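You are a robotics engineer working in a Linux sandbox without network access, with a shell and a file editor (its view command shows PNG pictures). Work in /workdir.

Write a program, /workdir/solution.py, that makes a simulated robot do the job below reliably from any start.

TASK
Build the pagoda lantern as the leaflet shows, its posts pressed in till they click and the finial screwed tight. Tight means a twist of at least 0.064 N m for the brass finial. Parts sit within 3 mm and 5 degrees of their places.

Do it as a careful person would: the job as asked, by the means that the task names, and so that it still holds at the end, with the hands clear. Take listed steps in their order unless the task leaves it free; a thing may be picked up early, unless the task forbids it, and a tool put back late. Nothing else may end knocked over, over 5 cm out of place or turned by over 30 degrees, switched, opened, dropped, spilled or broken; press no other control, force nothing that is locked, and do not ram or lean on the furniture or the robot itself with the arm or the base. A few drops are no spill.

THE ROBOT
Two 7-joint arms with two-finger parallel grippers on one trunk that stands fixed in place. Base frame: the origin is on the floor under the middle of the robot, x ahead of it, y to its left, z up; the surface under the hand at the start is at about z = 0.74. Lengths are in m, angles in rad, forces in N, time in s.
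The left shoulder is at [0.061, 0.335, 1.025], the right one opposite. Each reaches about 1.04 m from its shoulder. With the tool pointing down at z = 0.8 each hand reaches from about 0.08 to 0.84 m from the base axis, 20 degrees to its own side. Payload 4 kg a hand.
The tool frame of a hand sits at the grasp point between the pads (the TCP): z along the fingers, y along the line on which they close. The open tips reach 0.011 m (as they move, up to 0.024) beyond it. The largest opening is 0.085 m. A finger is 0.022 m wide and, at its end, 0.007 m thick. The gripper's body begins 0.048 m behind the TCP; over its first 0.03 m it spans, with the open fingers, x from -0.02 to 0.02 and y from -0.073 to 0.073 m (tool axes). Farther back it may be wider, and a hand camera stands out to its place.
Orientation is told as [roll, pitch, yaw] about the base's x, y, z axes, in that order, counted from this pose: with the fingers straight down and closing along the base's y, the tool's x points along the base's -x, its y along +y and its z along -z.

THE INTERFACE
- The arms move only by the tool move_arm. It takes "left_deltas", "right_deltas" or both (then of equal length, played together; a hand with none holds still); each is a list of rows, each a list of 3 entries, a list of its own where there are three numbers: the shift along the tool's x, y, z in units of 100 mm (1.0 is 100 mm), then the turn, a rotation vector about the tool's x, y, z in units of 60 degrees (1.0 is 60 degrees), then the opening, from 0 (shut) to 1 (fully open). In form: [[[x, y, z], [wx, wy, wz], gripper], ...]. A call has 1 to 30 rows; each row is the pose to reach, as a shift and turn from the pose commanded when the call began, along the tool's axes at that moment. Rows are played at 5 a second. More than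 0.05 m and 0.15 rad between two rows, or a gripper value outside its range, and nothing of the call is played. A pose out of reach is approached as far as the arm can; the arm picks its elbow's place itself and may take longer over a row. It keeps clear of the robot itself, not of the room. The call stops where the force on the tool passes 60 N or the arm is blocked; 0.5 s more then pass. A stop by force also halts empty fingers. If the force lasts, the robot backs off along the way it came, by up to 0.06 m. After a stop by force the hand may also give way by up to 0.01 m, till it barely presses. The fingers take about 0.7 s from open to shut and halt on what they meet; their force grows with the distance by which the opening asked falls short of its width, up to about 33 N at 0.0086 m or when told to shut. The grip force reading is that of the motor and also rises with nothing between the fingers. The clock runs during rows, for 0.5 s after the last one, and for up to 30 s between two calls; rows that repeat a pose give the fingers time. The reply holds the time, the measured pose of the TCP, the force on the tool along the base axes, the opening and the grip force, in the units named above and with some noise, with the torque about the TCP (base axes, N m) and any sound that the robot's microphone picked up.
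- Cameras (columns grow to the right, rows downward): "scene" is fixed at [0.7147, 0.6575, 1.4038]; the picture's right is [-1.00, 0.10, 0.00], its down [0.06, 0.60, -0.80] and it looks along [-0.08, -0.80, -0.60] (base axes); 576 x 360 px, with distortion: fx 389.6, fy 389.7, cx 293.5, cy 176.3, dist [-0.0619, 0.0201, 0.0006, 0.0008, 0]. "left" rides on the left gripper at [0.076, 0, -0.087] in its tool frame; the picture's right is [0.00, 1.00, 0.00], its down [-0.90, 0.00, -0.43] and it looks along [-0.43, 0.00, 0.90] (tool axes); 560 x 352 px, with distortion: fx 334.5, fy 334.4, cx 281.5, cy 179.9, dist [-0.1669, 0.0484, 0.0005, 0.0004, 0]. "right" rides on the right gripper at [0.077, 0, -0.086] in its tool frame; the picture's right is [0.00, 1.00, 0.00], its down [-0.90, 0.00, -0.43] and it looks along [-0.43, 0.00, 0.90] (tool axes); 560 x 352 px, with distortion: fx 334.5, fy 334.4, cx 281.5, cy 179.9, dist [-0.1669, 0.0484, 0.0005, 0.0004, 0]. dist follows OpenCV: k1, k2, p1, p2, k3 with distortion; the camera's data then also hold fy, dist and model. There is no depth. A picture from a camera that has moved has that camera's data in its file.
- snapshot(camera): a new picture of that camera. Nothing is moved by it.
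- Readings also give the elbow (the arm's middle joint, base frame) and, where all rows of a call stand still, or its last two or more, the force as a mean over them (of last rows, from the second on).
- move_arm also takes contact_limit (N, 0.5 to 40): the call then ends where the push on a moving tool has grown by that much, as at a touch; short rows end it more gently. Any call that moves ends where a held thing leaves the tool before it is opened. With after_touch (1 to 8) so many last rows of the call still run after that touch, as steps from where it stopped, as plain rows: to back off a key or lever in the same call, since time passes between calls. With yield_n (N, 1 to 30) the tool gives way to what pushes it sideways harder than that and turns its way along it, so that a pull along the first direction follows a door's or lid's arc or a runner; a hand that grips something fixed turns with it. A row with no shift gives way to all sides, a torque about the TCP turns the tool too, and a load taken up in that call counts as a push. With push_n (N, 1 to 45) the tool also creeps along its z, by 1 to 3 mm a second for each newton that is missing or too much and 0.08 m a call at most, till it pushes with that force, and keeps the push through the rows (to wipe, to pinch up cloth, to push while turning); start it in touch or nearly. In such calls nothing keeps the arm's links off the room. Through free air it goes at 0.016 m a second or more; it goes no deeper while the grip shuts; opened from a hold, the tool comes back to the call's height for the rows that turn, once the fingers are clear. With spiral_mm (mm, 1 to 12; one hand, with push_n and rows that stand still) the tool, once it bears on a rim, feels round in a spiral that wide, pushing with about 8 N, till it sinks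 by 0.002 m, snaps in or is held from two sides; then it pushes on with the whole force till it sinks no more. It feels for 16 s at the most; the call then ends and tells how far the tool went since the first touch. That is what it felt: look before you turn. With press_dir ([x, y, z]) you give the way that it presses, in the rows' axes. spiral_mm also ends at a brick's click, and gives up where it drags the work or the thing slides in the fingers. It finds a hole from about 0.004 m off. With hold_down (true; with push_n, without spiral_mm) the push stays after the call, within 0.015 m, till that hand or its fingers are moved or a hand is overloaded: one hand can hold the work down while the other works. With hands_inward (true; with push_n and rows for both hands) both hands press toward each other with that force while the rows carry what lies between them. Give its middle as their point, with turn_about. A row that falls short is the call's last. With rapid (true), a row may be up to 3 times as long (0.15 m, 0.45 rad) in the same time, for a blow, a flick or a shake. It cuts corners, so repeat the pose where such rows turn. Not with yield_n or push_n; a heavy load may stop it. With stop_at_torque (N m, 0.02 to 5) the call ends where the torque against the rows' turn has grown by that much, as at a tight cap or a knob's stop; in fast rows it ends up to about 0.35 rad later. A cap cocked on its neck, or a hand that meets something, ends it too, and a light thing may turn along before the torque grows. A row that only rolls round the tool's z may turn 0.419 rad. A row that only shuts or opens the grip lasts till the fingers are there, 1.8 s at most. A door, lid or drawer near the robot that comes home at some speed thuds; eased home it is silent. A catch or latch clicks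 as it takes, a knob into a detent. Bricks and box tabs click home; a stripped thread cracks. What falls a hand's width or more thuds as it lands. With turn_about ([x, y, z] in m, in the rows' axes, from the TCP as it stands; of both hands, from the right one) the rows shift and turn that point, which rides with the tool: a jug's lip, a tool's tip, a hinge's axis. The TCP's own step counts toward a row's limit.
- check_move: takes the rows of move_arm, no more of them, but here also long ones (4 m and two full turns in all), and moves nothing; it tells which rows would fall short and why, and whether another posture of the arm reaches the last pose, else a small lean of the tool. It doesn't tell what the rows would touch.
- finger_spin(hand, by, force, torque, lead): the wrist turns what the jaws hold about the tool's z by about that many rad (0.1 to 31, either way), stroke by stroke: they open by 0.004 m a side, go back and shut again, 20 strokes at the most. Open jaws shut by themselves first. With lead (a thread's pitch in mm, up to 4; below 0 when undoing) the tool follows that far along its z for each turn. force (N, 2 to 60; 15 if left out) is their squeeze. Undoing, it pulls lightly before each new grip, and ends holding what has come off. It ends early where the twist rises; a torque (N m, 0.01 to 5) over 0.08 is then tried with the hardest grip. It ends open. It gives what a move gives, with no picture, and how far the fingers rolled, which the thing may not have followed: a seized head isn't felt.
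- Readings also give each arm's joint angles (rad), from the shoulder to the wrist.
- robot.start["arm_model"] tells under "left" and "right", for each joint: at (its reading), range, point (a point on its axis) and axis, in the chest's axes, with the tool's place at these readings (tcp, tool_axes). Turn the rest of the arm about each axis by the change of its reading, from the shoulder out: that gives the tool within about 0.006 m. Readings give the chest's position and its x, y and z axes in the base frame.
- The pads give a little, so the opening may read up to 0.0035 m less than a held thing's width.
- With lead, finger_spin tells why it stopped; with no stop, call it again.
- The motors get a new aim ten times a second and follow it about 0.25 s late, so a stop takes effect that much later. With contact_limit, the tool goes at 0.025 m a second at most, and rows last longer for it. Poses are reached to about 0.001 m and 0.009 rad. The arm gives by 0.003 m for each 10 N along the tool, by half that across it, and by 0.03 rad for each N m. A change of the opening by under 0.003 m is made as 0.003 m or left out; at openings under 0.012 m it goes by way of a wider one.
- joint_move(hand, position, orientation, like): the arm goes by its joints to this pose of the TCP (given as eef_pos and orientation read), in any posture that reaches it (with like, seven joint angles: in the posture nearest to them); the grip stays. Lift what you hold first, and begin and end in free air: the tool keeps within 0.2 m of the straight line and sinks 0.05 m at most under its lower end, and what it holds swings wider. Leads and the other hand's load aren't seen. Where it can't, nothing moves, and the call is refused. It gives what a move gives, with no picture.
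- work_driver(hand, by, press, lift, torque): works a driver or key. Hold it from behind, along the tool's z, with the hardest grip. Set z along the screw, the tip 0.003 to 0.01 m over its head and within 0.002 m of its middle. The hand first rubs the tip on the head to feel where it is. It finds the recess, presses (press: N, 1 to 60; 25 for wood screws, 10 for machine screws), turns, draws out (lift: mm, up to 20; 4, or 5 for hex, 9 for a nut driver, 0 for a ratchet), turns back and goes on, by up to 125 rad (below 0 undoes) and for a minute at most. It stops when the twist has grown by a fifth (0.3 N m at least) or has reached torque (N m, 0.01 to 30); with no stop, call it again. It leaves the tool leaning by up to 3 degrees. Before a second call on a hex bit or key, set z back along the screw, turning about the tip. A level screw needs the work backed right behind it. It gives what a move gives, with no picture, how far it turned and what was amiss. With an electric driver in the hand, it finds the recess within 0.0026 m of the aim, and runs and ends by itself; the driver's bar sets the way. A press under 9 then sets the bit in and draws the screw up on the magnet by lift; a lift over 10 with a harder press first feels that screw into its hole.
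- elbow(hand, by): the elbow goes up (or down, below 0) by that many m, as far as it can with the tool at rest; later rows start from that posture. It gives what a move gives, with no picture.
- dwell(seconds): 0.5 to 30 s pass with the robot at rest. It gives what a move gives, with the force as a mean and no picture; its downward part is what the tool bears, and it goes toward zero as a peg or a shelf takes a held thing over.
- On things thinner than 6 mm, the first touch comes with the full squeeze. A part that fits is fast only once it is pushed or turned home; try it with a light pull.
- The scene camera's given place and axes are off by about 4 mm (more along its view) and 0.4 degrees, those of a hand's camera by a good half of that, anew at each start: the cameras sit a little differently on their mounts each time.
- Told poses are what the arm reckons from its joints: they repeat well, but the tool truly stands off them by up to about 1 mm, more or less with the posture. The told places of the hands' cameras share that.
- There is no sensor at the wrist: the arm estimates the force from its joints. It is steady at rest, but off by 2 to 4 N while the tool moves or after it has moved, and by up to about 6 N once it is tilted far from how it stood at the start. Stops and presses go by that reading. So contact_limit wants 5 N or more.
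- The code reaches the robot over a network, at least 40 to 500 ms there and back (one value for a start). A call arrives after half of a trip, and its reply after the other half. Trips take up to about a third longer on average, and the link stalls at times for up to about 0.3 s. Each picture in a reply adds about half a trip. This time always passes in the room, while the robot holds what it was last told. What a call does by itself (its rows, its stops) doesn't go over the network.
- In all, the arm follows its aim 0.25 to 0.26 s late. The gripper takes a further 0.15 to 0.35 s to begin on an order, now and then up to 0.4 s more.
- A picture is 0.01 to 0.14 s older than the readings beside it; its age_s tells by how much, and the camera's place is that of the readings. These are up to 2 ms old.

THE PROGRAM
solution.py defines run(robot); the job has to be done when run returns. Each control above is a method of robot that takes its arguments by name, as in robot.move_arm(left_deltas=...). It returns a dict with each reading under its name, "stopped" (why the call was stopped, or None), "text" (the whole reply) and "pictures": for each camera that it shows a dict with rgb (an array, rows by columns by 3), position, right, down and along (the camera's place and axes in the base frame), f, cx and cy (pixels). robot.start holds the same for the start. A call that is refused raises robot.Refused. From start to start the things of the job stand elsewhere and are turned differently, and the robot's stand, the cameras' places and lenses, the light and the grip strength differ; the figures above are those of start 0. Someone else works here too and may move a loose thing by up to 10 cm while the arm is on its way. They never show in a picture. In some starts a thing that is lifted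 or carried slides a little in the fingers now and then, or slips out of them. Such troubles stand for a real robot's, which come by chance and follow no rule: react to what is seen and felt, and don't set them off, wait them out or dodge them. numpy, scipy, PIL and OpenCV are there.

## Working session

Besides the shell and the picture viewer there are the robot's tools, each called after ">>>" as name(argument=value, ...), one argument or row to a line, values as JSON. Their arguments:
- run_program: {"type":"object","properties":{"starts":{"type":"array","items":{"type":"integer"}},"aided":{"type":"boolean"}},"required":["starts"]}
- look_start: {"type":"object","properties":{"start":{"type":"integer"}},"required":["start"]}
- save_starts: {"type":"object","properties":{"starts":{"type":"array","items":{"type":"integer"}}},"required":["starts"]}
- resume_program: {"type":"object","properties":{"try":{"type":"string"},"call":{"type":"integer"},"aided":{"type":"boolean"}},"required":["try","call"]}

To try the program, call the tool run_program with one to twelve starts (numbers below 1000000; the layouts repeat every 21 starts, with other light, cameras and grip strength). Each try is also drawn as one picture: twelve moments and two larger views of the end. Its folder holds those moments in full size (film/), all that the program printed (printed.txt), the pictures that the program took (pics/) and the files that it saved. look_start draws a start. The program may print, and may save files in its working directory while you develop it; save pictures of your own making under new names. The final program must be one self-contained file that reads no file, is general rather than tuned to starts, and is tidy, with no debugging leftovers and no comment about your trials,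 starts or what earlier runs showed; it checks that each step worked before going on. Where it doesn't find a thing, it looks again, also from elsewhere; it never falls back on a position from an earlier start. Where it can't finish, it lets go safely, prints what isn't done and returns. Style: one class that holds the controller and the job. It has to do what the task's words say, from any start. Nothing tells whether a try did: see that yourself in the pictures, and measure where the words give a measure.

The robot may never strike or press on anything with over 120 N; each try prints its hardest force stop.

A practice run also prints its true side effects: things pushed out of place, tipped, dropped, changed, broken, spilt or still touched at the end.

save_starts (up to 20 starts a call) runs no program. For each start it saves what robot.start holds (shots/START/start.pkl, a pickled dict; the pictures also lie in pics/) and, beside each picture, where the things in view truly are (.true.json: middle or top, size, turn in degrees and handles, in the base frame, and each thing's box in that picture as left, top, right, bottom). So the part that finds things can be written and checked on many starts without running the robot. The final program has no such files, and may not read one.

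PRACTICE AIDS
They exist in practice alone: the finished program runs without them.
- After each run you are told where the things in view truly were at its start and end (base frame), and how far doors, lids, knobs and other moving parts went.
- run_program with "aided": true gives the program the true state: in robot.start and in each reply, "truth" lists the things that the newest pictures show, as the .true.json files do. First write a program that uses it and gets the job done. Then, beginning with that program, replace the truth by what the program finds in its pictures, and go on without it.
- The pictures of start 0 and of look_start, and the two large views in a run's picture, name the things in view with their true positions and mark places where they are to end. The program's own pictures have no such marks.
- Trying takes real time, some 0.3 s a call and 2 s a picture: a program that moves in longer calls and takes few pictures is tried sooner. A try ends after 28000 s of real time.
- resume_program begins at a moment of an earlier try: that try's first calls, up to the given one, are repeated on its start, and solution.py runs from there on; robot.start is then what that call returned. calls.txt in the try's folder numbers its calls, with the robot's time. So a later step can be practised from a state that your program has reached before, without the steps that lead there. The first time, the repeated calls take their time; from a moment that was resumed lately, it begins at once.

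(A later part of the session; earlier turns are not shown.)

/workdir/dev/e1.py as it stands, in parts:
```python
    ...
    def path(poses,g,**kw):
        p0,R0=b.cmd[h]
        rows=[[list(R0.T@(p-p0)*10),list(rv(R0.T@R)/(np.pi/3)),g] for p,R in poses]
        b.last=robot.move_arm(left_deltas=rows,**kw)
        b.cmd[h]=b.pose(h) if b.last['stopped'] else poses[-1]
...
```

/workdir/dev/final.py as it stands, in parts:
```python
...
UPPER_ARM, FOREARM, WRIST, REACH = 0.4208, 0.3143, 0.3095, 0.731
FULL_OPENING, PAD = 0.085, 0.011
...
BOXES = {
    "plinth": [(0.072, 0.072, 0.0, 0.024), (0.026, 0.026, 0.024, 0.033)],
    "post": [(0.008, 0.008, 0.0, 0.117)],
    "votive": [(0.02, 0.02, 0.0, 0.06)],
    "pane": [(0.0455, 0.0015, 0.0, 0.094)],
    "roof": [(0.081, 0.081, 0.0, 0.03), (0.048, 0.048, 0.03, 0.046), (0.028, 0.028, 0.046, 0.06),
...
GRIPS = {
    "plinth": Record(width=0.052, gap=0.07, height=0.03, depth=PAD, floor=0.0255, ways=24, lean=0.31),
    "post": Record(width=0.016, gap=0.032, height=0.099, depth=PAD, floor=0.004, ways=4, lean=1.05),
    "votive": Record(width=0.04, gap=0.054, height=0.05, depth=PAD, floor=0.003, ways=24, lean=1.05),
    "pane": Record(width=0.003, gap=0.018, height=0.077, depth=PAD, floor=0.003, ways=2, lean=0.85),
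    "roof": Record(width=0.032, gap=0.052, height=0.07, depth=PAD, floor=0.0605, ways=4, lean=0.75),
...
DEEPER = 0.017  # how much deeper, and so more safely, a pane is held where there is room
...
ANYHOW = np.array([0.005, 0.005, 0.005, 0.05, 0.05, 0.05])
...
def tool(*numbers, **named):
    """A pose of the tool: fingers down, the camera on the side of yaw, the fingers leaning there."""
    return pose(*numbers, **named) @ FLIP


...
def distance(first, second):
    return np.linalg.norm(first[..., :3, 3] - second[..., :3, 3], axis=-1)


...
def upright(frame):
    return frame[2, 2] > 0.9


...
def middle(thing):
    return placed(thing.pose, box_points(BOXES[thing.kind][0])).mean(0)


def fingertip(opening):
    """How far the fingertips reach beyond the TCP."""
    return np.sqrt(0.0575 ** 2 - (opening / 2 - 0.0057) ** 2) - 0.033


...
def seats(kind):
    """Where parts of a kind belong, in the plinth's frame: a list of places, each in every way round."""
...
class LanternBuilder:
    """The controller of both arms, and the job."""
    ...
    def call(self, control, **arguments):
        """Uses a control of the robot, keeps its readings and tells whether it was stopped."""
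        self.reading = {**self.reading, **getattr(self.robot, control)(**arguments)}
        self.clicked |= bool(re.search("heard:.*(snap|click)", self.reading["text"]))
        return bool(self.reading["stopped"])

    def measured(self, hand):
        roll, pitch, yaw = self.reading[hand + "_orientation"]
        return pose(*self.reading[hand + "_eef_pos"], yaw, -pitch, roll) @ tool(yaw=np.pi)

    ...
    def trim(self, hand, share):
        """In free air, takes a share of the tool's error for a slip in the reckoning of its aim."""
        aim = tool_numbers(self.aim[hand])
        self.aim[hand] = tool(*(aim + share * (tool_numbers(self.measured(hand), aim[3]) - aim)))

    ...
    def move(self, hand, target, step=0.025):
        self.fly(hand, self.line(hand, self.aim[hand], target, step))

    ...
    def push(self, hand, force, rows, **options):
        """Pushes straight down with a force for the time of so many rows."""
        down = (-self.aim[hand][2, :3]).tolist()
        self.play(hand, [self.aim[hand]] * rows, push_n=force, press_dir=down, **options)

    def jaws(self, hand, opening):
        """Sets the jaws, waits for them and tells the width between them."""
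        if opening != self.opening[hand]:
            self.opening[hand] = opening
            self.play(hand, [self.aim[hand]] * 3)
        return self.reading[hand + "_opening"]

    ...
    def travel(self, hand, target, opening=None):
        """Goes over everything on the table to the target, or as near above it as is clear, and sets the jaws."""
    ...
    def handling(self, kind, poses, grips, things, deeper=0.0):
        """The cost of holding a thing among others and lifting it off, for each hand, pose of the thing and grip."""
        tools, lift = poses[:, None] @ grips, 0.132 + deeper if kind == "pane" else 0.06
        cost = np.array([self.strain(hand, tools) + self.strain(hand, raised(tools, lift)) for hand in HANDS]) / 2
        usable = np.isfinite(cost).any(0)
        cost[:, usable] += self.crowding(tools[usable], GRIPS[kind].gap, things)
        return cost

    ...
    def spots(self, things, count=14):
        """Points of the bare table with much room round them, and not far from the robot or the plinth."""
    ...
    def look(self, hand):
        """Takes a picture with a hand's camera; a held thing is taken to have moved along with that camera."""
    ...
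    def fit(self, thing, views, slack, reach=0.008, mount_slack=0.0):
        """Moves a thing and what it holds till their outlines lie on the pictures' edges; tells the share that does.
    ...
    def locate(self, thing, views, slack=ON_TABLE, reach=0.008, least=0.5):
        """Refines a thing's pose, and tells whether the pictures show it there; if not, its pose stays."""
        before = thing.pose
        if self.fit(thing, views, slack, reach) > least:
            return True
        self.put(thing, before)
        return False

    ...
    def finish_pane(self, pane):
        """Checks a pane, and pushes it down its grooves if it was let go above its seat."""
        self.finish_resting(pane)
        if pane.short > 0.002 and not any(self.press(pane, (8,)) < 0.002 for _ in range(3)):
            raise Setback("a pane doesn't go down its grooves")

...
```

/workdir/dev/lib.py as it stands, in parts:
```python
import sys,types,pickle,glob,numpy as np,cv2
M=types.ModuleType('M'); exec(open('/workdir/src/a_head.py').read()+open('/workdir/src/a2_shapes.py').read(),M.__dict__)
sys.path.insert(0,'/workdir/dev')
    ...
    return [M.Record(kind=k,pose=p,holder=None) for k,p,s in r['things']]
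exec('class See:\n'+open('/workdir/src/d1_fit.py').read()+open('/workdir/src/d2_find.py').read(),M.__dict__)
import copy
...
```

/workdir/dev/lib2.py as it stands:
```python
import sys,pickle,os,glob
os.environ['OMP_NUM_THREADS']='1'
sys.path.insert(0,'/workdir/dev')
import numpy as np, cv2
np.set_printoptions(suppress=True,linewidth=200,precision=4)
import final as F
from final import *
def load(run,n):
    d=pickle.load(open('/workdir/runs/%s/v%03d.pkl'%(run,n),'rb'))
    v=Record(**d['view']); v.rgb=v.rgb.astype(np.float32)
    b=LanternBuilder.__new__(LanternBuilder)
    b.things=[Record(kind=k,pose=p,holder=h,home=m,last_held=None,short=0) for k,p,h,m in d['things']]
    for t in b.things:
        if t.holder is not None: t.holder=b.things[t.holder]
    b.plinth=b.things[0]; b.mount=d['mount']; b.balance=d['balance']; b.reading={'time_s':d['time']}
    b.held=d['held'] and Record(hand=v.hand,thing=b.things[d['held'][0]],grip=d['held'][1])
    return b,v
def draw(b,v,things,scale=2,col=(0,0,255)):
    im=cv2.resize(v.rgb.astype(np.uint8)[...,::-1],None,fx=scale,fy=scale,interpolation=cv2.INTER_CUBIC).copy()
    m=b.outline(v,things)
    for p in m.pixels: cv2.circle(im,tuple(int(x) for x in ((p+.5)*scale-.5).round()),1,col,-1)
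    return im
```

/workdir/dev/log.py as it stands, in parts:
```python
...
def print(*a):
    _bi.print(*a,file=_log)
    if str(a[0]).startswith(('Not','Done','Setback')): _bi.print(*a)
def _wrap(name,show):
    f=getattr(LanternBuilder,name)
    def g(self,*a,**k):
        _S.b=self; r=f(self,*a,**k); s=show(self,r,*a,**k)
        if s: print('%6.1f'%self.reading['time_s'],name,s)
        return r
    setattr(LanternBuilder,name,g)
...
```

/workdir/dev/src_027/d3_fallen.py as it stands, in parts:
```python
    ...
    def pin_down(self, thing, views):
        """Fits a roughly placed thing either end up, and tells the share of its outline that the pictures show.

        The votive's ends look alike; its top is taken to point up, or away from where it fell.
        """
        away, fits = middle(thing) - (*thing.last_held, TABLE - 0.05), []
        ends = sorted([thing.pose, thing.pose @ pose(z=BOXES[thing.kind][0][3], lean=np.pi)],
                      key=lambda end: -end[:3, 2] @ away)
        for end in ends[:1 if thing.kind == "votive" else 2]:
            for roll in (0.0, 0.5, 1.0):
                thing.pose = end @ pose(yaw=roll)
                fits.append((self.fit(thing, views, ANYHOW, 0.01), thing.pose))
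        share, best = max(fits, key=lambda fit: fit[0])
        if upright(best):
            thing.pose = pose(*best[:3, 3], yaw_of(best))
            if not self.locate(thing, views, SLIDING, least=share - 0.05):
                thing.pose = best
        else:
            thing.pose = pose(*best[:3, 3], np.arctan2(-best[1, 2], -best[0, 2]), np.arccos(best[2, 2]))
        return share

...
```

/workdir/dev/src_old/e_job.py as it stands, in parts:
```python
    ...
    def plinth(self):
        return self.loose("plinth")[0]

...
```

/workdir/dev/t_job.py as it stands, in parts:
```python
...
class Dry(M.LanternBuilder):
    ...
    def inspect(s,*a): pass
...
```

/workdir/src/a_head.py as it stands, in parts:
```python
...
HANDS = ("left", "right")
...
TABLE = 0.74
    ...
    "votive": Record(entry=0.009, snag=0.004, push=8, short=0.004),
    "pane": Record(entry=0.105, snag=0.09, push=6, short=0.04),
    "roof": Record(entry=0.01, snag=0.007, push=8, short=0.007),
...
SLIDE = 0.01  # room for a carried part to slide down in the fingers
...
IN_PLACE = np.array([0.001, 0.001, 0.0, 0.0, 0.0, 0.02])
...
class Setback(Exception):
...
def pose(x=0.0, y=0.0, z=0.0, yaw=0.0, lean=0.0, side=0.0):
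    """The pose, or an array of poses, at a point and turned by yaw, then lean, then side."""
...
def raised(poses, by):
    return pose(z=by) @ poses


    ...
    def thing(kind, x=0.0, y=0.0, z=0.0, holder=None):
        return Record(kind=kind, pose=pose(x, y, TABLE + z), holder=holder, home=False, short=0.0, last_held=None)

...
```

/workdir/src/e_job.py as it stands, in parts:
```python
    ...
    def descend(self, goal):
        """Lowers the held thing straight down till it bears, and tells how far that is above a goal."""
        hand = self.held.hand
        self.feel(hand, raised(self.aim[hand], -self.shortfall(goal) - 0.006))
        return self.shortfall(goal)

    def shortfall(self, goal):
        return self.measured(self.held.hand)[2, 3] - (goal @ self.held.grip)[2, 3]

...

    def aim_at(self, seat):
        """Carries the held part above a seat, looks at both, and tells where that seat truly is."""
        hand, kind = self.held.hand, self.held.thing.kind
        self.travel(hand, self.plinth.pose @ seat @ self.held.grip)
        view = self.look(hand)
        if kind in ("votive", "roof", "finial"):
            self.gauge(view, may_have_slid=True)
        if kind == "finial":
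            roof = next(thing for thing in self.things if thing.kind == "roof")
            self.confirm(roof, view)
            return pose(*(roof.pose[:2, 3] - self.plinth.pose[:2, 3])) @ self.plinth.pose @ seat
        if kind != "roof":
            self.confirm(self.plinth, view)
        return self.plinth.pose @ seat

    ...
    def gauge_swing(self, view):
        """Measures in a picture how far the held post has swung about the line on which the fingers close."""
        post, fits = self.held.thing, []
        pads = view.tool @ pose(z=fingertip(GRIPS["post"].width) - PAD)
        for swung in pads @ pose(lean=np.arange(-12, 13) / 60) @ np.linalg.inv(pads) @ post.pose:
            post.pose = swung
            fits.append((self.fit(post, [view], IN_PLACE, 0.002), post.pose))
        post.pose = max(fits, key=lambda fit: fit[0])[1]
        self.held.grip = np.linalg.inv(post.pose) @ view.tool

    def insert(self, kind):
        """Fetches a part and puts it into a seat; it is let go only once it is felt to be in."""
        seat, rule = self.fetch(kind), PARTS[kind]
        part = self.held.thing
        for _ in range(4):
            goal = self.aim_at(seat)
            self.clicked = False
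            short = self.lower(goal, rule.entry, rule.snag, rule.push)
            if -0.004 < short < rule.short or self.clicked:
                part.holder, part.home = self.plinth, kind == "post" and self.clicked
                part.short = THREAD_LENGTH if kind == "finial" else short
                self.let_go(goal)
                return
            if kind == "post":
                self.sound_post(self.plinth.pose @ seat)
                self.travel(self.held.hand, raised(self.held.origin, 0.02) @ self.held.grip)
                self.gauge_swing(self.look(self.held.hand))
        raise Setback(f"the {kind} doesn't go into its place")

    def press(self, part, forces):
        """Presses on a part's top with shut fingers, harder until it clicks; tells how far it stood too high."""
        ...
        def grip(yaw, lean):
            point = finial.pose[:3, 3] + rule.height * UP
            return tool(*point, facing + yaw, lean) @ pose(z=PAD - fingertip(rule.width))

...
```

```bash
cd /workdir; cp -r src dev/src_031; python3 - <<'E'
import re
p='src/e_job.py'; s=open(p).read()
s=s.replace('''        self.travel(hand, self.plinth.pose @ seat @ self.held.grip)
        view = self.look(hand)
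        if kind in ("votive", "roof", "finial"):
''','''        view = self.look_over(seat)
        if kind == "pane" and not self.locate(self.held.thing, [view], IN_PLACE, 0.003):
            self.regrip_pane()
            view = self.look_over(seat)
        if kind in ("votive", "roof", "finial"):
''')
s=s.replace('''    def aim_at(self, seat):
        """Carries the held part above a seat, looks at both, and tells where that seat truly is."""
        hand, kind = self.held.hand, self.held.thing.kind
''','''    def look_over(self, seat):
        self.travel(self.held.hand, self.plinth.pose @ seat @ self.held.grip)
        return self.look(self.held.hand)

    def aim_at(self, seat):
        """Carries the held part above a seat, looks at both, and tells where that seat truly is."""
        kind = self.held.thing.kind
''')
s=s.replace('''    def insert(self, kind):
''','''    def regrip_pane(self):
        """Stands the held pane on the table between the fingers, and takes it square and at its full depth again."""
        held, hand = self.held, self.held.hand
        others = [thing for thing in self.things if thing is not held.thing]
        places = pose(*self.spots(others, 4).T[:, :, None], TABLE, np.arange(16) * np.pi / 8).reshape(-1, 4, 4)
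        place = places[self.handling("pane", places, held.grip[None], others)[HANDS.index(hand)].argmin()]
        slide, held.slide = held.slide, held.slide + SLIDE
        self.travel(hand, place @ held.grip)
        for step in (0.008, 0.012, np.inf):
            short = self.descend(place)
            self.push(hand, 6, 3)
            self.jaws(hand, 0.013)
            self.trim(hand, 1.0)
            self.move(hand, raised(place @ held.grip, max(short - step, 0)), 0.005)
            self.jaws(hand, 0.0)
            self.move(hand, raised(self.aim[hand], 0.008))
            if short < step:
                break
        view = self.look(hand)
        self.locate(held.thing, [view])
        held.grip, held.slide = np.linalg.inv(held.thing.pose) @ view.tool, slide

    def insert(self, kind):
''')
s=s.replace('''                self.gauge_swing(self.look(self.held.hand))
''','''                self.gauge_swing(self.look(self.held.hand))
            elif kind == "pane":
                self.regrip_pane()
''')
open(p,'w').write(s)
p='src/a_head.py'; s=open(p).read()
s=s.replace('push=6, short=0.04)','push=6, short=0.05)')
open(p,'w').write(s)
E
cat dev/mk.sh; grep -n "snapshot" runs/031_start91/calls.txt | sed -n '40,43p'; grep -n snapshot runs/026_start54/calls.txt | sed -n '57,60p'; head -5 runs/031_start91/calls.txt; ls runs/026_start54/state*; ls dev
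```

```text
#!/bin/bash
cd /workdir; cat src/{a_head,a2_shapes,b_arm,c_plan,d1_fit,d2_find,d3_fallen,e_job}.py > dev/final.py
cat dev/final.py "$@" > solution.py; python3 -m py_compile solution.py && wc -l solution.py
191:191 446.9 s snapshot
195:195 454.0 s snapshot
197:197 458.8 s snapshot
206:206 475.1 s snapshot
239:239 498.9 s snapshot
243:243 504.7 s snapshot
245:245 509.0 s snapshot
252:252 521.9 s snapshot
1 7.3 s joint_move
2 14.5 s joint_move
3 19.0 s move_arm
4 19.3 s snapshot
5 22.3 s move_arm
runs/026_start54/state016.pk
runs/026_start54/state032.pk
a2_param.py
base.py
cam.py
col.pkl
collect.py
collect2.py
crop.py
drops.py
e1.py
final.py
fit1.py
geo_finial.json
geo_pane.json
geo_pane_block.json
geo_plinth.json
geo_post.json
geo_post_block.json
geo_roof.json
geo_votive.json
idx.py
lib.py
lib2.py
lint.py
log.py
mk.sh
mont.py
ortho.py
posts.sh
slip.py
slip2.py
src_023
src_026
src_027
src_031
src_old
t_askew.py
t_cal.py
t_col.py
t_col2.py
t_dbg.py
t_find.py
t_find2.py
t_gauge.py
t_geo.py
t_hang.py
t_job.py
t_loc.py
t_loc2.py
t_mc.py
t_miss.py
t_ov.py
t_plan.py
t_reach.py
t_reach2.py
t_regrip.py
t_search.py
t_show.py
t_slides.py
t_swing.py
t_votive.py
truthworld.py
vmont.py
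```

```bash
cd /workdir; cat > dev/mkresume.py <<'E'
"""usage: mkresume.py run n [stop]  -> dev/resume_tail.py ; state at view n (held part above its seat)"""
import sys,base64,zlib; sys.path.insert(0,'/workdir/dev')
from lib2 import *
run,n=sys.argv[1],int(sys.argv[2]); stop=len(sys.argv)>3
d=pickle.load(open('/workdir/runs/%s/v%03d.pkl'%(run,n),'rb')); p=pickle.load(open('/workdir/runs/%s/v%03d.pkl'%(run,n-1),'rb'))
st=pickle.load(open([f for f in sorted(glob.glob('/workdir/runs/%s/state*.pk'%run)) if int(f[-6:-3])<=n][-1],'rb'))
v=d['view']; S=dict(things=d['things'],held=d['held'],mount=d['mount'],balance=d['balance'],hand=v['hand'],rig=np.linalg.inv(v['told'])@v['tool'],origin=p['things'][d['held'][0]][1],clutter=st['clutter'],bare=st['bare'],shoulder=st['shoulder'])
open('/workdir/dev/resume_tail.py','w').write('''
import base64,zlib
_ST=_pk.loads(zlib.decompress(base64.b64decode(%r)))
def _init(s,robot):
    S=_ST; s.robot=robot; s.reading=robot.start; s.shoulder=S['shoulder']; s.aim={h:s.measured(h) for h in HANDS}
    s.opening={h:FULL_OPENING for h in HANDS}; s.opening[S['hand']]=0.0
    s.rig={S['hand']:S['rig']}; s.mount=S['mount']; s.balance=S['balance']; s.reach=REACH; s.clicked=False
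    s.things=[Record(kind=k,pose=p,holder=h,home=m,last_held=None,short=0) for k,p,h,m in S['things']]
    for t in s.things:
        if t.holder is not None: t.holder=s.things[t.holder]
    s.plinth=s.things[0]; s.clutter=S['clutter']; s.bare=S['bare']
    t=s.things[S['held'][0]]
    s.held=Record(hand=S['hand'],thing=t,grip=S['held'][1],origin=S['origin'],holder=[o for o in s.things if o.kind==t.kind+' block'][0],slide=SLIDE+(DEEPER if S['held'][1][2,3]<0.08 else 0))
    ss=np.concatenate(seats(t.kind)); w=s.plinth.pose@ss; seat=ss[np.argmin(distance(w,t.pose)+abs(w[:,:3,:3]-t.pose[:3,:3]).sum((1,2)))]
    s.fetch=lambda k:seat
    try:
        s.insert(t.kind); s.finish_pane(t); t.home=True; print('Done with the held part')
    except Setback as e: print('Setback',e)
    del s.fetch
    if %r: s.build=lambda:None
LanternBuilder.__init__=_init
'''%(base64.b64encode(zlib.compress(pickle.dumps(S))),stop))
E
cat >> dev/log.py <<'E'
_wrap('regrip_pane',lambda s,r:'op %s'%s.reading[s.held.hand+'_opening'])
E
cat > dev/watch.py <<'E'
_jw=LanternBuilder.jaws
def _jaws(s,h,o):
    r=_jw(s,h,o)
    import inspect
    if inspect.stack()[1].function=='regrip_pane':
        s.call('snapshot',camera=h); c=s.measured(h)[:3,3]
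        x=min([x for x in _S.truth if x['name']=='fretwork pane'],key=lambda x:np.linalg.norm(c-x['centre']),default=None)
        print('   jaws',o,r,'tcp',c,x and (x['centre'],x['tilt']),s.reading[h+'_contact_force'])
    return r
LanternBuilder.jaws=_jaws
E
dev/mk.sh; python3 dev/mkresume.py 031_start91 42 stop; dev/mk.sh dev/log.py dev/watch.py dev/resume_tail.py
```

```text
1455 solution.py
1556 solution.py
```

>>> resume_program(
  try="031_start91",
  call=197,
  aided=true,
)

```text
start 91: the program ran to its end; ended at 531 s after 41 calls; force stops 0; side effects: none; picture: runs/032_start91/film.png
truly, at the start (base frame, m): lantern plinth middle [0.676, 0.069, 0.756], turned -84.0 degrees; fretwork pane middle [0.614, 0.348, 0.793], turned -8.0 degrees; fretwork pane middle [0.607, 0.298, 0.793], turned -8.0 degrees; fretwork pane middle [0.599, 0.249, 0.793], turned -8.0 degrees; fretwork pane middle [0.592, 0.199, 0.793], turned -8.0 degrees; pink votive middle [0.718, 0.296, 0.77], turned 146.0 degrees; pagoda roof middle [0.743, -0.141, 0.784], turned -78.0 degrees; grooved post middle [0.538, -0.167, 0.808], turned -88.0 degrees; grooved post middle [0.541, -0.227, 0.808], turned -88.0 degrees; grooved post middle [0.601, -0.224, 0.808], turned -88.0 degrees; grooved post middle [0.598, -0.165, 0.808], turned -88.0 degrees; brass finial middle [0.79, 0.242, 0.754], turned -110.0 degrees; pane block middle [0.603, 0.273, 0.753], turned -98.0 degrees; post block middle [0.569, -0.196, 0.751], turned -88.0 degrees; drip pan middle [0.61, -0.338, 0.765], turned -90.0 degrees; drip pan middle [0.61, -0.425, 0.765], turned -90.0 degrees
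truly, at the end (base frame, m): lantern plinth middle [0.677, 0.069, 0.756], turned -85.0 degrees; fretwork pane middle [0.727, 0.074, 0.811], turned -84.0 degrees; fretwork pane middle [0.606, 0.298, 0.793], turned -8.0 degrees; fretwork pane middle [0.682, 0.019, 0.811], turned 6.0 degrees; fretwork pane middle [0.592, 0.199, 0.793], turned -8.0 degrees; pink votive middle [0.677, 0.069, 0.794], turned 149.0 degrees; pagoda roof middle [0.743, -0.141, 0.784], turned -78.0 degrees; grooved post middle [0.732, 0.024, 0.811], turned 4.0 degrees; grooved post middle [0.722, 0.123, 0.811], turned 4.0 degrees; grooved post middle [0.632, 0.014, 0.811], turned -84.0 degrees; grooved post middle [0.622, 0.114, 0.811], turned -84.0 degrees; brass finial middle [0.543, -0.007, 0.754], turned 157.0 degrees; drip pan middle [0.61, -0.425, 0.765], turned -90.0 degrees; post block middle [0.569, -0.196, 0.751], turned -88.0 degrees; drip pan middle [0.61, -0.512, 0.765], turned -90.0 degrees; drip pan middle [0.61, -0.338, 0.765], turned -90.0 degrees
Done with the held part
```

```bash
cd /workdir; cat runs/032_start91/log.txt | cut -c1-170; ls runs/032_start91/pics; python3 dev/mkresume.py 026_start54 59 stop; dev/mk.sh dev/log.py dev/watch.py dev/resume_tail.py
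```

```text
 461.8   fit v1 pane q 0.37 d [1.  1.3 0. ] err [  1.6 -10.8  42. ] tilt 13
 468.1 descend short 41.2 off [ 0.6 -0.3]
 469.5 push 6 F [1.6, -0.7, 5.0]
   jaws 0.013 0.013 tcp [0.7306 0.2343 0.8533] ([0.733, 0.242, 0.786], 16) [2.1, -0.2, -0.1]
   jaws 0.0 0.0032 tcp [0.7297 0.2345 0.8431] ([0.733, 0.234, 0.787], 0) [0.4, 0.9, 5.1]
 478.2 descend short 31.1 off [ 0.5 -0. ]
 479.6 push 6 F [2.6, 1.1, 5.3]
   jaws 0.013 0.013 tcp [0.7303 0.2345 0.8431] ([0.734, 0.235, 0.787], 0) [1.0, 0.3, 1.8]
   jaws 0.0 0.0032 tcp [0.7303 0.2351 0.828 ] ([0.734, 0.235, 0.788], 0) [2.9, 0.2, 0.7]
 488.9 descend short 15.3 off [-0.4  0.3]
 490.3 push 6 F [0.9, 0.9, 5.9]
   jaws 0.013 0.013 tcp [0.7295 0.2349 0.8273] ([0.733, 0.235, 0.787], 0) [2.1, 1.1, 3.8]
   jaws 0.0 0.0032 tcp [0.7298 0.235  0.8092] ([0.733, 0.235, 0.787], 0) [2.3, -0.1, 0.7]
 498.1   fit v2 pane q 0.85 d [ 1.9  1.  -0. ] err [0.2 0.3 5.3] tilt 0
 498.1 regrip_pane op 0.0043
 502.2   fit v3 plinth q 0.90 d [-0.4  0.   0. ] err [-0.7  0.2  0.5] tilt 0
 512.8 descend short 6.8 off [ 0.5 -0.2]
 512.8 lower pane short 6.8 [0.678, 0.019, 0.841, 0.097, 0.094, 0.0]
 516.2   fit v4 plinth q 0.86 d [ 0.2 -0.5  0. ] err [-0.5 -0.3  0.5] tilt 0
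 516.2   fit v4 pane q 0.98 d [-0.  -0.1 -0. ] err [-0.8 -0.2 -0. ] tilt 0
 529.7 push 8 F [1.8, 0.2, 7.7]
 531.1 press pane height -0.6 False
Done with the held part
232_left.json
232_left.png
234_left.json
234_left.png
239_left.json
239_left.png
243_left.json
243_left.png
248_left.json
248_left.png
251_left.json
251_left.png
256_left.json
256_left.png
259_left.json
259_left.png
261_left.json
261_left.png
264_left.json
264_left.png
270_left.json
270_left.png
1556 solution.py
```

>>> resume_program(
  try="026_start54",
  call=245,
  aided=true,
)

```text
start 54: the program ran to its end; ended at 586 s after 44 calls; force stops 0; side effects: none; picture: runs/033_start54/film.png
truly, at the start (base frame, m): lantern plinth middle [0.651, 0.014, 0.756], turned -175.0 degrees; fretwork pane middle [0.646, 0.305, 0.793], turned -7.0 degrees; fretwork pane middle [0.639, 0.256, 0.793], turned -7.0 degrees; fretwork pane middle [0.633, 0.206, 0.793], turned -7.0 degrees; fretwork pane middle [0.627, 0.156, 0.793], turned -7.0 degrees; pink votive middle [0.785, 0.02, 0.77], turned -6.0 degrees; pagoda roof middle [0.836, -0.179, 0.784], turned -88.0 degrees; grooved post middle [0.611, -0.136, 0.808], turned -69.0 degrees; grooved post middle [0.633, -0.192, 0.808], turned -69.0 degrees; grooved post middle [0.689, -0.17, 0.808], turned -69.0 degrees; grooved post middle [0.667, -0.114, 0.808], turned -69.0 degrees; brass finial middle [0.693, -0.285, 0.754], turned -83.0 degrees; post block middle [0.65, -0.153, 0.751], turned -69.0 degrees; pane block middle [0.636, 0.231, 0.753], turned -97.0 degrees; drip pan middle [0.66, -0.388, 0.765], turned -90.0 degrees; drip pan middle [0.66, -0.475, 0.765], turned -90.0 degrees
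truly, at the end (base frame, m): lantern plinth middle [0.651, 0.014, 0.756], turned -175.0 degrees; fretwork pane middle [0.647, 0.063, 0.811], turned 5.0 degrees; fretwork pane middle [0.602, 0.009, 0.811], turned -85.0 degrees; fretwork pane middle [0.656, -0.036, 0.811], turned 5.0 degrees; fretwork pane middle [0.701, 0.017, 0.811], turned -85.0 degrees; pink votive middle [0.652, 0.014, 0.794], turned -24.0 degrees; pagoda roof middle [0.836, -0.179, 0.784], turned -88.0 degrees; grooved post middle [0.697, 0.068, 0.811], turned 5.0 degrees; grooved post middle [0.705, -0.032, 0.811], turned -85.0 degrees; grooved post middle [0.605, -0.04, 0.811], turned -85.0 degrees; grooved post middle [0.597, 0.06, 0.811], turned -85.0 degrees; brass finial middle [0.693, -0.285, 0.754], turned -83.0 degrees; pane block middle [0.636, 0.231, 0.753], turned -97.0 degrees; post block middle [0.649, -0.153, 0.751], turned -69.0 degrees; drip pan middle [0.66, -0.475, 0.765], turned -90.0 degrees; drip pan middle [0.66, -0.388, 0.765], turned -90.0 degrees
Done with the held part
```

```bash
cd /workdir; cat runs/033_start54/log.txt | cut -c1-170; cd runs/032_start91/pics; python3 -c "
import cv2,numpy as np
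f=['232','239','243','259','261','264']
ims=[cv2.imread(x+'_left.png') for x in f]
cv2.imwrite('/workdir/view/a.png',np.vstack([np.hstack(ims[:3]),np.hstack(ims[3:])]))"
```

```text
 511.6   fit v1 pane q 0.49 d [-1.9 -0.1 -0. ] err [  1.6 -11.1  24.9] tilt 14
 517.8 descend short 23.7 off [0.5 0.6]
 519.1 push 6 F [-0.9, -1.6, 5.1]
   jaws 0.013 0.0129 tcp [0.7755 0.2733 0.8504] ([0.776, 0.281, 0.786], 16) [1.0, -1.2, 0.2]
   jaws 0.0 0.0036 tcp [0.7761 0.273  0.8486] ([0.777, 0.275, 0.787], 3) [0.7, -0.2, 4.3]
 526.9 descend short 18.9 off [ 0.9 -0.7]
 528.2 push 6 F [1.8, -2.0, 4.5]
   jaws 0.013 0.0129 tcp [0.7764 0.2721 0.8489] ([0.777, 0.274, 0.787], 3) [0.8, -1.8, 0.0]
   jaws 0.0 0.0033 tcp [0.7748 0.2724 0.8317] ([0.777, 0.272, 0.787], 0) [0.7, -0.4, 0.1]
 536.8 descend short 1.7 off [-1.1 -0.2]
 538.1 push 6 F [1.6, -0.7, 4.7]
   jaws 0.013 0.0129 tcp [0.7752 0.2722 0.8316] ([0.778, 0.272, 0.787], 0) [1.0, -0.5, 0.6]
   jaws 0.0 0.0033 tcp [0.7752 0.2722 0.826 ] ([0.778, 0.272, 0.787], 0) [1.2, -0.5, 1.0]
 544.4   fit v2 pane q 0.45 d [1.5 1.  0. ] err [ 1.5  1.3 -3.6] tilt 0
 544.4 regrip_pane op 0.0033
 548.3   fit v3 plinth q 0.77 d [-0.1 -0.5  0. ] err [ 1.1 -0.3  0.5] tilt 0
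 554.6 descend short 98.1 off [-0.  -0.5]
 556.3 push 6 F [0.0, -0.6, 0.6]
 569.0 push 6 F [0.2, -0.3, 0.5]
 569.0 lower pane short 9.6 [0.645, 0.063, 0.863, 0.088, 0.203, -0.002]
 572.3   fit v4 plinth q 0.83 d [ 0.1 -0.   0. ] err [ 1.2 -0.3  0.5] tilt 0
 572.3   fit v4 pane q 0.98 d [ 0.8 -0.1 -0. ] err [ 2.   0.5 -0. ] tilt 0
 584.6 push 8 F [-1.0, -0.3, 8.7]
 585.9 press pane height 0.1 False
Done with the held part
```

View /workdir/view/a.png

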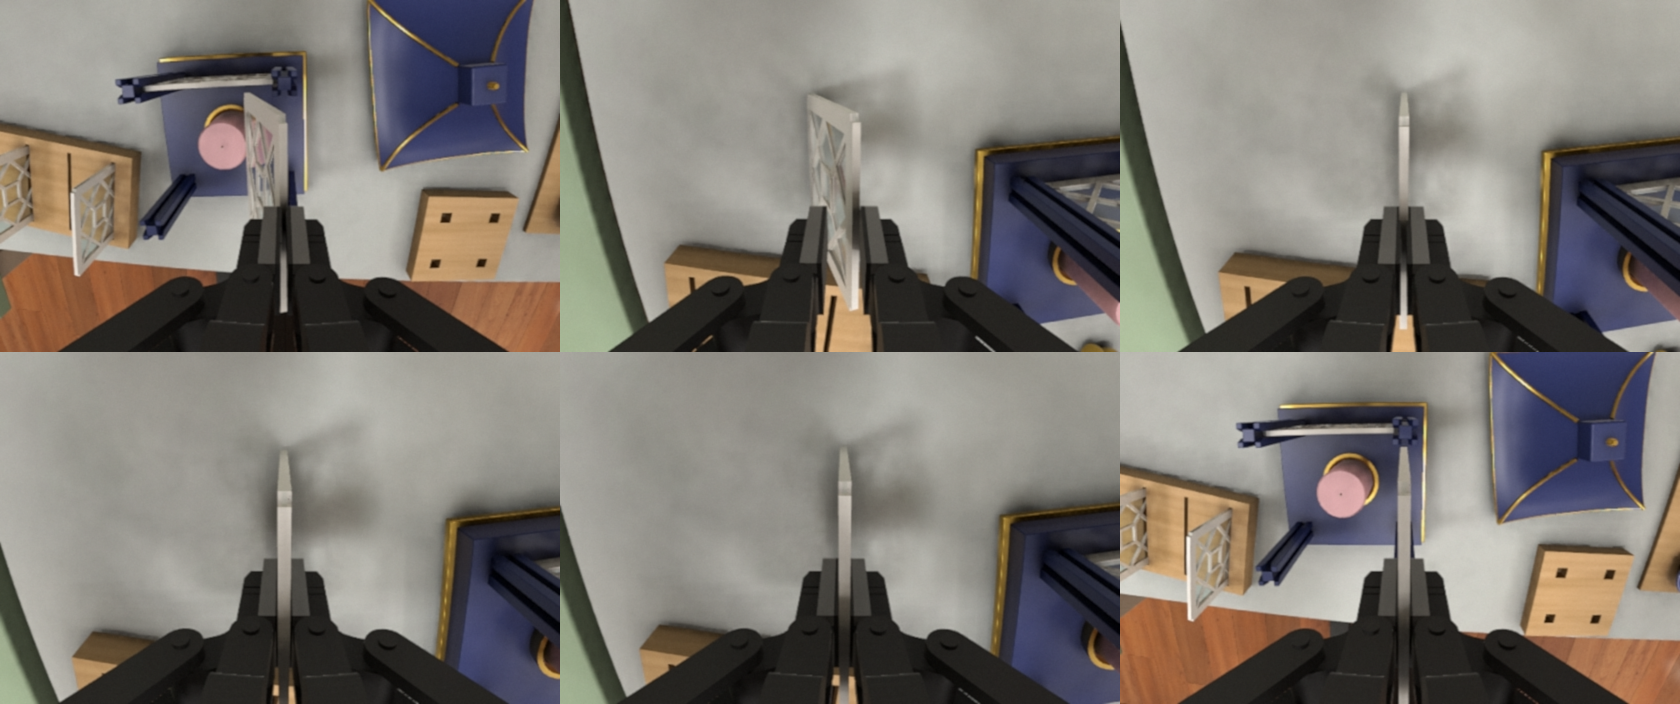

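```bash
cd /workdir; cat > /tmp/a5.py <<'E'
import sys,time; sys.path.insert(0,'/workdir/dev')
from lib2 import *
out=pickle.load(open('/tmp/askew.pk','rb'))+[('032_start91',1,np.array([0,11,-42.]),13,0,0,0),('033_start54',1,np.array([0,11,-25.]),14,0,0,0)]
res=[]
for k,(r,n,d,tilt,op,gz,lean) in enumerate(out):
    b,v=load(r,n); t=b.held.thing; p=t.pose
    q0=b.fit(t,[v],IN_PLACE,0.003)
    t.pose=p; q1=b.fit(t,[v],IN_PLACE,0.002)
    t.pose=p; q2=b.fit(t,[v],np.array([.003,.003,0,0,0,.02]),0.004)
    tip=(np.linalg.inv(p)@v.tool@pose(z=fingertip(0.003)))[2,3]
    fits=[]
    for side in (-0.26,0.26):
        t.pose=p@pose(z=tip+0.003,side=side)@pose(z=-0.094)
        fits.append((b.fit(t,[v],np.array([.002,.002,.001,.02,.02,.02]),0.005),side,t.pose))
    q,side,w=max(fits,key=lambda f:f[0])
    res.append((q0,q1,q2,q,abs(d[2])>10,tilt))
    if q>q0-0.1 or abs(d[2])>10: print(r,n,d.round(1),tilt,'q0 %.2f %.2f %.2f q %.2f'%(q0,q1,q2,q),side,'tilt %.0f'%np.degrees(np.arccos(w[2,2])))
res=np.array(res); m=res[:,4]==0; print(np.percentile(res[m,3],[50,90,100]),np.percentile(res[m,3]-res[m,0],[50,90,99,100])); print(np.percentile(res[m,:3],[0,1,3,10],axis=0))
E
python3 /tmp/a5.py
```

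```text
020_start10 37 [-0.2 -0.2 -0.1] 0 q0 0.58 1.00 1.00 q 0.50 0.26 tilt 11
020_start12 59 [ 1.5  0.1 -0.2] 0 q0 0.54 0.60 0.54 q 0.58 -0.26 tilt 20
023_start14 45 [ 0.2  0.4 -0. ] 0 q0 0.53 1.00 0.81 q 0.55 -0.26 tilt 12
023_start14 57 [ 0.4 -0.  -0.7] 0 q0 0.54 0.86 0.54 q 0.45 -0.26 tilt 12
023_start15 37 [ 0.8 -0.3  0.1] 0 q0 0.45 0.86 0.45 q 0.50 -0.26 tilt 11
023_start39 67 [-1.4 -1.3 -1.2] 0 q0 0.61 0.61 0.92 q 0.58 -0.26 tilt 12
026_start54 59 [ -3.4  11.1 -24.3] 14 q0 0.38 0.39 0.40 q 0.89 -0.26 tilt 14
026_start54 60 [ -4.   10.1 -25.4] 13 q0 0.29 0.29 0.29 q 0.88 -0.26 tilt 13
026_start54 61 [ -5.1  12.4 -24.9] 16 q0 0.41 0.41 0.44 q 0.83 -0.26 tilt 16
026_start54 62 [ -5.7  15.5 -24.4] 20 q0 0.42 0.42 0.41 q 0.71 -0.26 tilt 16
026_start60 44 [-1.8 -0.1 -0.5] 0 q0 0.62 0.83 0.83 q 0.53 0.26 tilt 10
027_start68 35 [ -0.5  -0.3 -22.4] 1 q0 0.55 0.55 0.61 q 0.45 -0.26 tilt 12
027_start70 41 [  2.    0.7 -39.3] 1 q0 0.36 0.37 0.36 q 0.41 0.26 tilt 13
027_start71 58 [ 0.9  0.3 -0.7] 0 q0 0.57 0.93 0.88 q 0.52 0.26 tilt 12
031_start86 47 [  1.8  -2.4 -40.4] 1 q0 0.48 0.47 0.47 q 0.41 -0.26 tilt 11
031_start86 48 [  0.2  -0.7 -39.8] 3 q0 0.58 0.62 0.62 q 0.48 -0.26 tilt 11
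031_start86 49 [  0.2  -1.9 -40.7] 2 q0 0.66 0.66 0.66 q 0.44 -0.26 tilt 11
031_start86 50 [  0.9  -1.6 -40.1] 1 q0 0.59 0.59 0.62 q 0.43 -0.26 tilt 11
031_start91 38 [ 2.  -0.2  0.5] 0 q0 0.49 0.50 0.50 q 0.44 0.26 tilt 14
031_start91 42 [ -0.9  12.1 -41.8] 14 q0 0.39 0.40 0.37 q 0.89 -0.26 tilt 14
031_start91 43 [  0.5  10.8 -42. ] 12 q0 0.38 0.34 0.37 q 0.91 -0.26 tilt 12
031_start92 75 [ 0.5 -0.7 -0.2] 0 q0 0.69 0.69 0.69 q 0.64 0.26 tilt 12
032_start91 1 [  0.  11. -42.] 13 q0 0.37 0.36 0.38 q 0.93 -0.26 tilt 14
033_start54 1 [  0.  11. -25.] 14 q0 0.49 0.48 0.39 q 0.84 -0.26 tilt 14
[0.5    0.5882 0.8041] [-0.4444 -0.1846  0.0011  0.0514]
[[0.4486 0.4951 0.4486]
 [0.5318 0.5848 0.5028]
 [0.5758 0.625  0.5704]
 [0.6951 0.7326 0.7021]]
```

```bash
cd /workdir; python3 - <<'E'
p='src/e_job.py'; s=open(p).read()
a=s.index('    def regrip_pane'); b=s.index('    def insert')
s=s[:a]+'''    def hangs_askew(self, view):
        """Whether a picture shows the held pane hanging aslant from the fingertips, rather than as it was gripped."""
        pane, square = self.held.thing, self.held.thing.pose
        tips = (self.held.grip @ pose(z=fingertip(GRIPS["pane"].width)))[2, 3]
        hanging = square @ pose(z=tips + 0.003, side=[-0.26, 0.26]) @ pose(z=-BOXES["pane"][0][3])
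        share = self.best_fit(pane, hanging, [view], 0.4 * ANYHOW, 0.005)
        pane.pose = square
        return share > self.fit(pane, [view], IN_PLACE, 0.003) + 0.15

    def regrip_pane(self):
        """Stands the held pane on the table between the fingers, and takes it square and at its full depth again."""
        held, hand = self.held, self.held.hand
        others = [thing for thing in self.things if thing is not held.thing]
        places = pose(*self.spots(others, 4).T[:, :, None], TABLE, np.arange(16) * np.pi / 8).reshape(-1, 4, 4)
        place = places[self.handling("pane", places, held.grip[None], others)[HANDS.index(hand)].argmin()]
        slide, held.slide = held.slide, held.slide + SLIDE
        self.travel(hand, place @ held.grip)
        self.descend(place)
        self.push(hand, 6, 3)
        for step in (0.008, np.inf):
            self.jaws(hand, 0.013)
            self.trim(hand, 1.0)
            self.move(hand, raised(place @ held.grip, max(self.shortfall(place) - step, 0)), 0.005)
            self.jaws(hand, 0.0)
        held.grip, held.slide = np.linalg.inv(place) @ self.measured(hand), slide
        view = self.look(hand)
        self.locate(held.thing, [view])
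        held.grip = np.linalg.inv(held.thing.pose) @ view.tool

'''+s[b:]
s=s.replace('''if kind == "pane" and not self.locate(self.held.thing, [view], IN_PLACE, 0.003):''','''if kind == "pane" and self.hangs_askew(view):''')
old=s[s.index('        post, fits = self.held.thing, []'):s.index('    def hangs_askew')]
s=s.replace(old,'''        post, pads = self.held.thing, view.tool @ pose(z=fingertip(GRIPS["post"].width) - PAD)
        swung = pads @ pose(lean=np.arange(-12, 13) / 60) @ np.linalg.inv(pads) @ post.pose
        self.best_fit(post, swung, [view], IN_PLACE, 0.002)
        self.held.grip = np.linalg.inv(post.pose) @ view.tool

''')
open(p,'w').write(s)
p='src/d1_fit.py'; s=open(p).read()
s+='''
    def best_fit(self, thing, starts, views, slack, reach):
        """Fits a single part from each of several poses, leaves it at the best fit and tells that one's share."""
        fits = []
        for start in starts:
            thing.pose = start
            fits.append((self.fit(thing, views, slack, reach), thing.pose))
        share, thing.pose = max(fits, key=lambda fit: fit[0])
        return share
'''
open(p,'w').write(s)
p='src/d3_fallen.py'; s=open(p).read()
old=s[s.index('        away, fits = middle'):s.index('        if upright(best):')]
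s=s.replace(old,'''        away = middle(thing) - (*thing.last_held, TABLE - 0.05)
        ends = sorted([thing.pose, thing.pose @ pose(z=BOXES[thing.kind][0][3], lean=np.pi)],
                      key=lambda end: -end[:3, 2] @ away)[:1 if thing.kind == "votive" else 2]
        starts = [end @ pose(yaw=roll) for end in ends for roll in (0.0, 0.5, 1.0)]
        share, best = self.best_fit(thing, starts, views, ANYHOW, 0.01), thing.pose
''')
open(p,'w').write(s)
E
tail -c 300 src/d1_fit.py; head -5 src/d2_find.py; sed -n '/def pin_down/,/def recover/p' src/d3_fallen.py; grep -n "plinth_into\|take plinth\|fit v.* plinth" runs/031_start98/log.txt | head -30 | cut -c1-150; grep -h "plinth_into" runs/0{27,31}*/log.txt | head -30; grep -c "take plinth" runs/0{20,23,26,27,31}*/log.txt | grep -v ":0"
```

```text
oses, leaves it at the best fit and tells that one's share."""
        fits = []
        for start in starts:
            thing.pose = start
            fits.append((self.fit(thing, views, slack, reach), thing.pose))
        share, thing.pose = max(fits, key=lambda fit: fit[0])
        return share

    # ---------------------------------------------------------------- finding the things

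    def group(self, thing):
        return [thing] + [other for other in self.things if other.holder is thing]
    def pin_down(self, thing, views):
        """Fits a roughly placed thing either end up, and tells the share of its outline that the pictures show.

        The votive's ends look alike; its top is taken to point up, or away from where it fell.
        """
        away = middle(thing) - (*thing.last_held, TABLE - 0.05)
        ends = sorted([thing.pose, thing.pose @ pose(z=BOXES[thing.kind][0][3], lean=np.pi)],
                      key=lambda end: -end[:3, 2] @ away)[:1 if thing.kind == "votive" else 2]
        starts = [end @ pose(yaw=roll) for end in ends for roll in (0.0, 0.5, 1.0)]
        share, best = self.best_fit(thing, starts, views, ANYHOW, 0.01), thing.pose
        if upright(best):
            thing.pose = pose(*best[:3, 3], yaw_of(best))
            if not self.locate(thing, views, SLIDING, least=share - 0.05):
                thing.pose = best
        else:
            thing.pose = pose(*best[:3, 3], np.arctan2(-best[1, 2], -best[0, 2]), np.arccos(best[2, 2]))
        return share

    def recover(self, thing, views):
1:  57.8   fit v12 plinth q 0.96 d [-1.1  0.   0. ] err [0.9 0.  0.5] tilt 0
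2:  79.8   fit v16 plinth q 0.98 d [-0.7 -1.5  0. ] err [ 0.1 -1.5  0.5] tilt 0
4:  79.8   fit v8 plinth q 0.93 d [0.5 0.9 0. ] err [ 0.6 -0.6  0.5] tilt 0
19: 123.5   fit v17 plinth q 0.96 d [0.3 0.8 0. ] err [0.9 0.2 0.5] tilt 0
20: 129.2   fit v18 plinth q 0.75 d [ 0.3  0.2 -0. ] err [ 1.7 -0.1  0.1] tilt 0
21: 129.2 take plinth left True cost 0.0 [0.721, 0.077, 0.788, -0.625, 0.2, 0.0] op 0.0520 cpu 45
22: 135.5   fit v19 plinth q 0.96 d [ 2.9 -0.3  0. ] err [1.5 0.6 0.5] tilt 0
23: 142.7   fit v20 plinth q 0.96 d [-0.2  0.1  0. ] err [1.4 0.7 0.5] tilt 0
24: 148.2   fit v21 plinth q 0.91 d [0.  0.2 0. ] err [1.5 0.9 0.9] tilt 0
25: 148.2 take plinth left True cost 0.0 [0.711, 0.084, 0.788, -0.443, 0.2, 0.0] op 0.0520 cpu 52
26: 154.3   fit v22 plinth q 0.91 d [-0.8 -0.6  0. ] err [ 1.8 -0.1  0.5] tilt 0
27: 161.8   fit v23 plinth q 0.94 d [-0.1  0.3 -0. ] err [1.7 0.2 0.5] tilt 0
28: 167.7   fit v24 plinth q 0.84 d [-0.1  0.2 -0. ] err [1.6 0.1 1.2] tilt 0
29: 167.7 take plinth left True cost 0.0 [0.71, 0.083, 0.788, -0.619, 0.2, -0.0] op 0.0499 cpu 58
30: 175.4   fit v25 plinth q 0.88 d [ 0.1 -0.3 -0. ] err [1.9 0.7 0.5] tilt 0
31: 175.4 bring_plinth_into_reach [0.712 0.082 0.74 ] 2.01 cpu 59
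42: 225.0   fit v30 plinth q 0.88 d [-0.2 -0.1 -0. ] err [1.7 0.6 0.5] tilt 0
52: 260.6   fit v33 plinth q 0.85 d [-0.1 -0.3 -0. ] err [1.5 0.3 0.5] tilt 0
63: 299.7   fit v36 plinth q 0.93 d [-0.4 -1.4 -0. ] err [ 1.1 -1.1  0.5] tilt 0
74: 345.7   fit v39 plinth q 0.89 d [-0.   0.1 -0. ] err [ 1.1 -1.   0.5] tilt 0
85: 379.4   fit v42 plinth q 0.95 d [ 0.8  1.5 -0. ] err [1.9 0.5 0.5] tilt 0
88: 389.5   fit v43 plinth q 0.86 d [ 0.   0.2 -0. ] err [1.9 0.6 0.5] tilt 0
94: 414.7   fit v46 plinth q 0.91 d [-0.8 -1.5 -0. ] err [ 1.1 -0.9  0.5] tilt 0
97: 428.4   fit v47 plinth q 0.86 d [ 0.1 -0.  -0. ] err [ 1.2 -0.9  0.5] tilt 0
103: 451.6   fit v50 plinth q 0.91 d [ 0.7  1.7 -0. ] err [1.9 0.8 0.5] tilt 0
106: 467.7   fit v51 plinth q 0.91 d [-0.3 -0.3 -0. ] err [1.6 0.4 0.5] tilt 0
112: 481.9   fit v54 plinth q 0.84 d [ 0.   0.2 -0. ] err [1.6 0.6 0.5] tilt 0
115: 494.9   fit v55 plinth q 0.76 d [ 0.2 -0.7  0. ] err [ 1.8 -0.   0.5] tilt 0
121: 508.5   fit v58 plinth q 0.82 d [0.1 0.4 0. ] err [1.9 0.4 0.5] tilt 0
124: 521.4   fit v59 plinth q 0.76 d [ 0.1 -0.2 -0. ] err [1.9 0.2 0.5] tilt 0
 167.8 bring_plinth_into_reach [0.759 0.196 0.74 ] -1.01 cpu 62
  84.2 bring_plinth_into_reach [0.706 0.017 0.74 ] -1.37 cpu 36
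  90.1 bring_plinth_into_reach [0.633 0.127 0.74 ] -0.05 cpu 36
  82.3 bring_plinth_into_reach [0.676 0.069 0.74 ] -1.47 cpu 39
 124.6 bring_plinth_into_reach [ 0.711 -0.023  0.74 ] -1.88 cpu 45
  81.2 bring_plinth_into_reach [0.59  0.001 0.74 ] 3.00 cpu 37
  93.2 bring_plinth_into_reach [ 0.646 -0.032  0.74 ] 2.89 cpu 37
  87.6 bring_plinth_into_reach [0.641 0.024 0.74 ] -0.01 cpu 36
  87.3 bring_plinth_into_reach [0.651 0.014 0.74 ] 0.08 cpu 36
  80.4 bring_plinth_into_reach [ 0.595 -0.106  0.74 ] -0.04 cpu 39
 166.8 bring_plinth_into_reach [0.712 0.082 0.74 ] 1.98 cpu 52
  83.7 bring_plinth_into_reach [0.676 0.11  0.74 ] -1.47 cpu 35
  90.7 bring_plinth_into_reach [ 0.64 -0.07  0.74] -0.03 cpu 42
  95.1 bring_plinth_into_reach [ 0.644 -0.01   0.74 ] -0.00 cpu 54
  91.7 bring_plinth_into_reach [ 0.602 -0.083  0.74 ] 0.10 cpu 40
 138.3 bring_plinth_into_reach [0.687 0.125 0.74 ] -2.88 cpu 49
  83.2 bring_plinth_into_reach [ 0.664 -0.011  0.74 ] 0.01 cpu 39
  88.7 bring_plinth_into_reach [0.617 0.011 0.74 ] 0.03 cpu 42
  83.0 bring_plinth_into_reach [ 0.655 -0.021  0.74 ] 0.10 cpu 44
  88.5 bring_plinth_into_reach [0.613 0.019 0.74 ] -0.03 cpu 40
  90.9 bring_plinth_into_reach [0.677 0.069 0.74 ] -1.47 cpu 64
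 152.1 bring_plinth_into_reach [ 0.71  -0.023  0.74 ] 1.24 cpu 46
  95.8 bring_plinth_into_reach [0.651 0.014 0.74 ] -1.49 cpu 46
 175.4 bring_plinth_into_reach [0.712 0.082 0.74 ] 2.01 cpu 59
runs/020_start4/log.txt:3
runs/020_start8/log.txt:1
runs/023_start14/log.txt:2
runs/023_start19/log.txt:1
runs/023_start35/log.txt:2
runs/023_start40/log.txt:1
runs/026_start56/log.txt:3
runs/026_start61/log.txt:1
runs/027_start67/log.txt:3
runs/027_start71/log.txt:1
runs/027_start77/log.txt:3
runs/031_start82/log.txt:1
runs/031_start92/log.txt:1
runs/031_start98/log.txt:3
```

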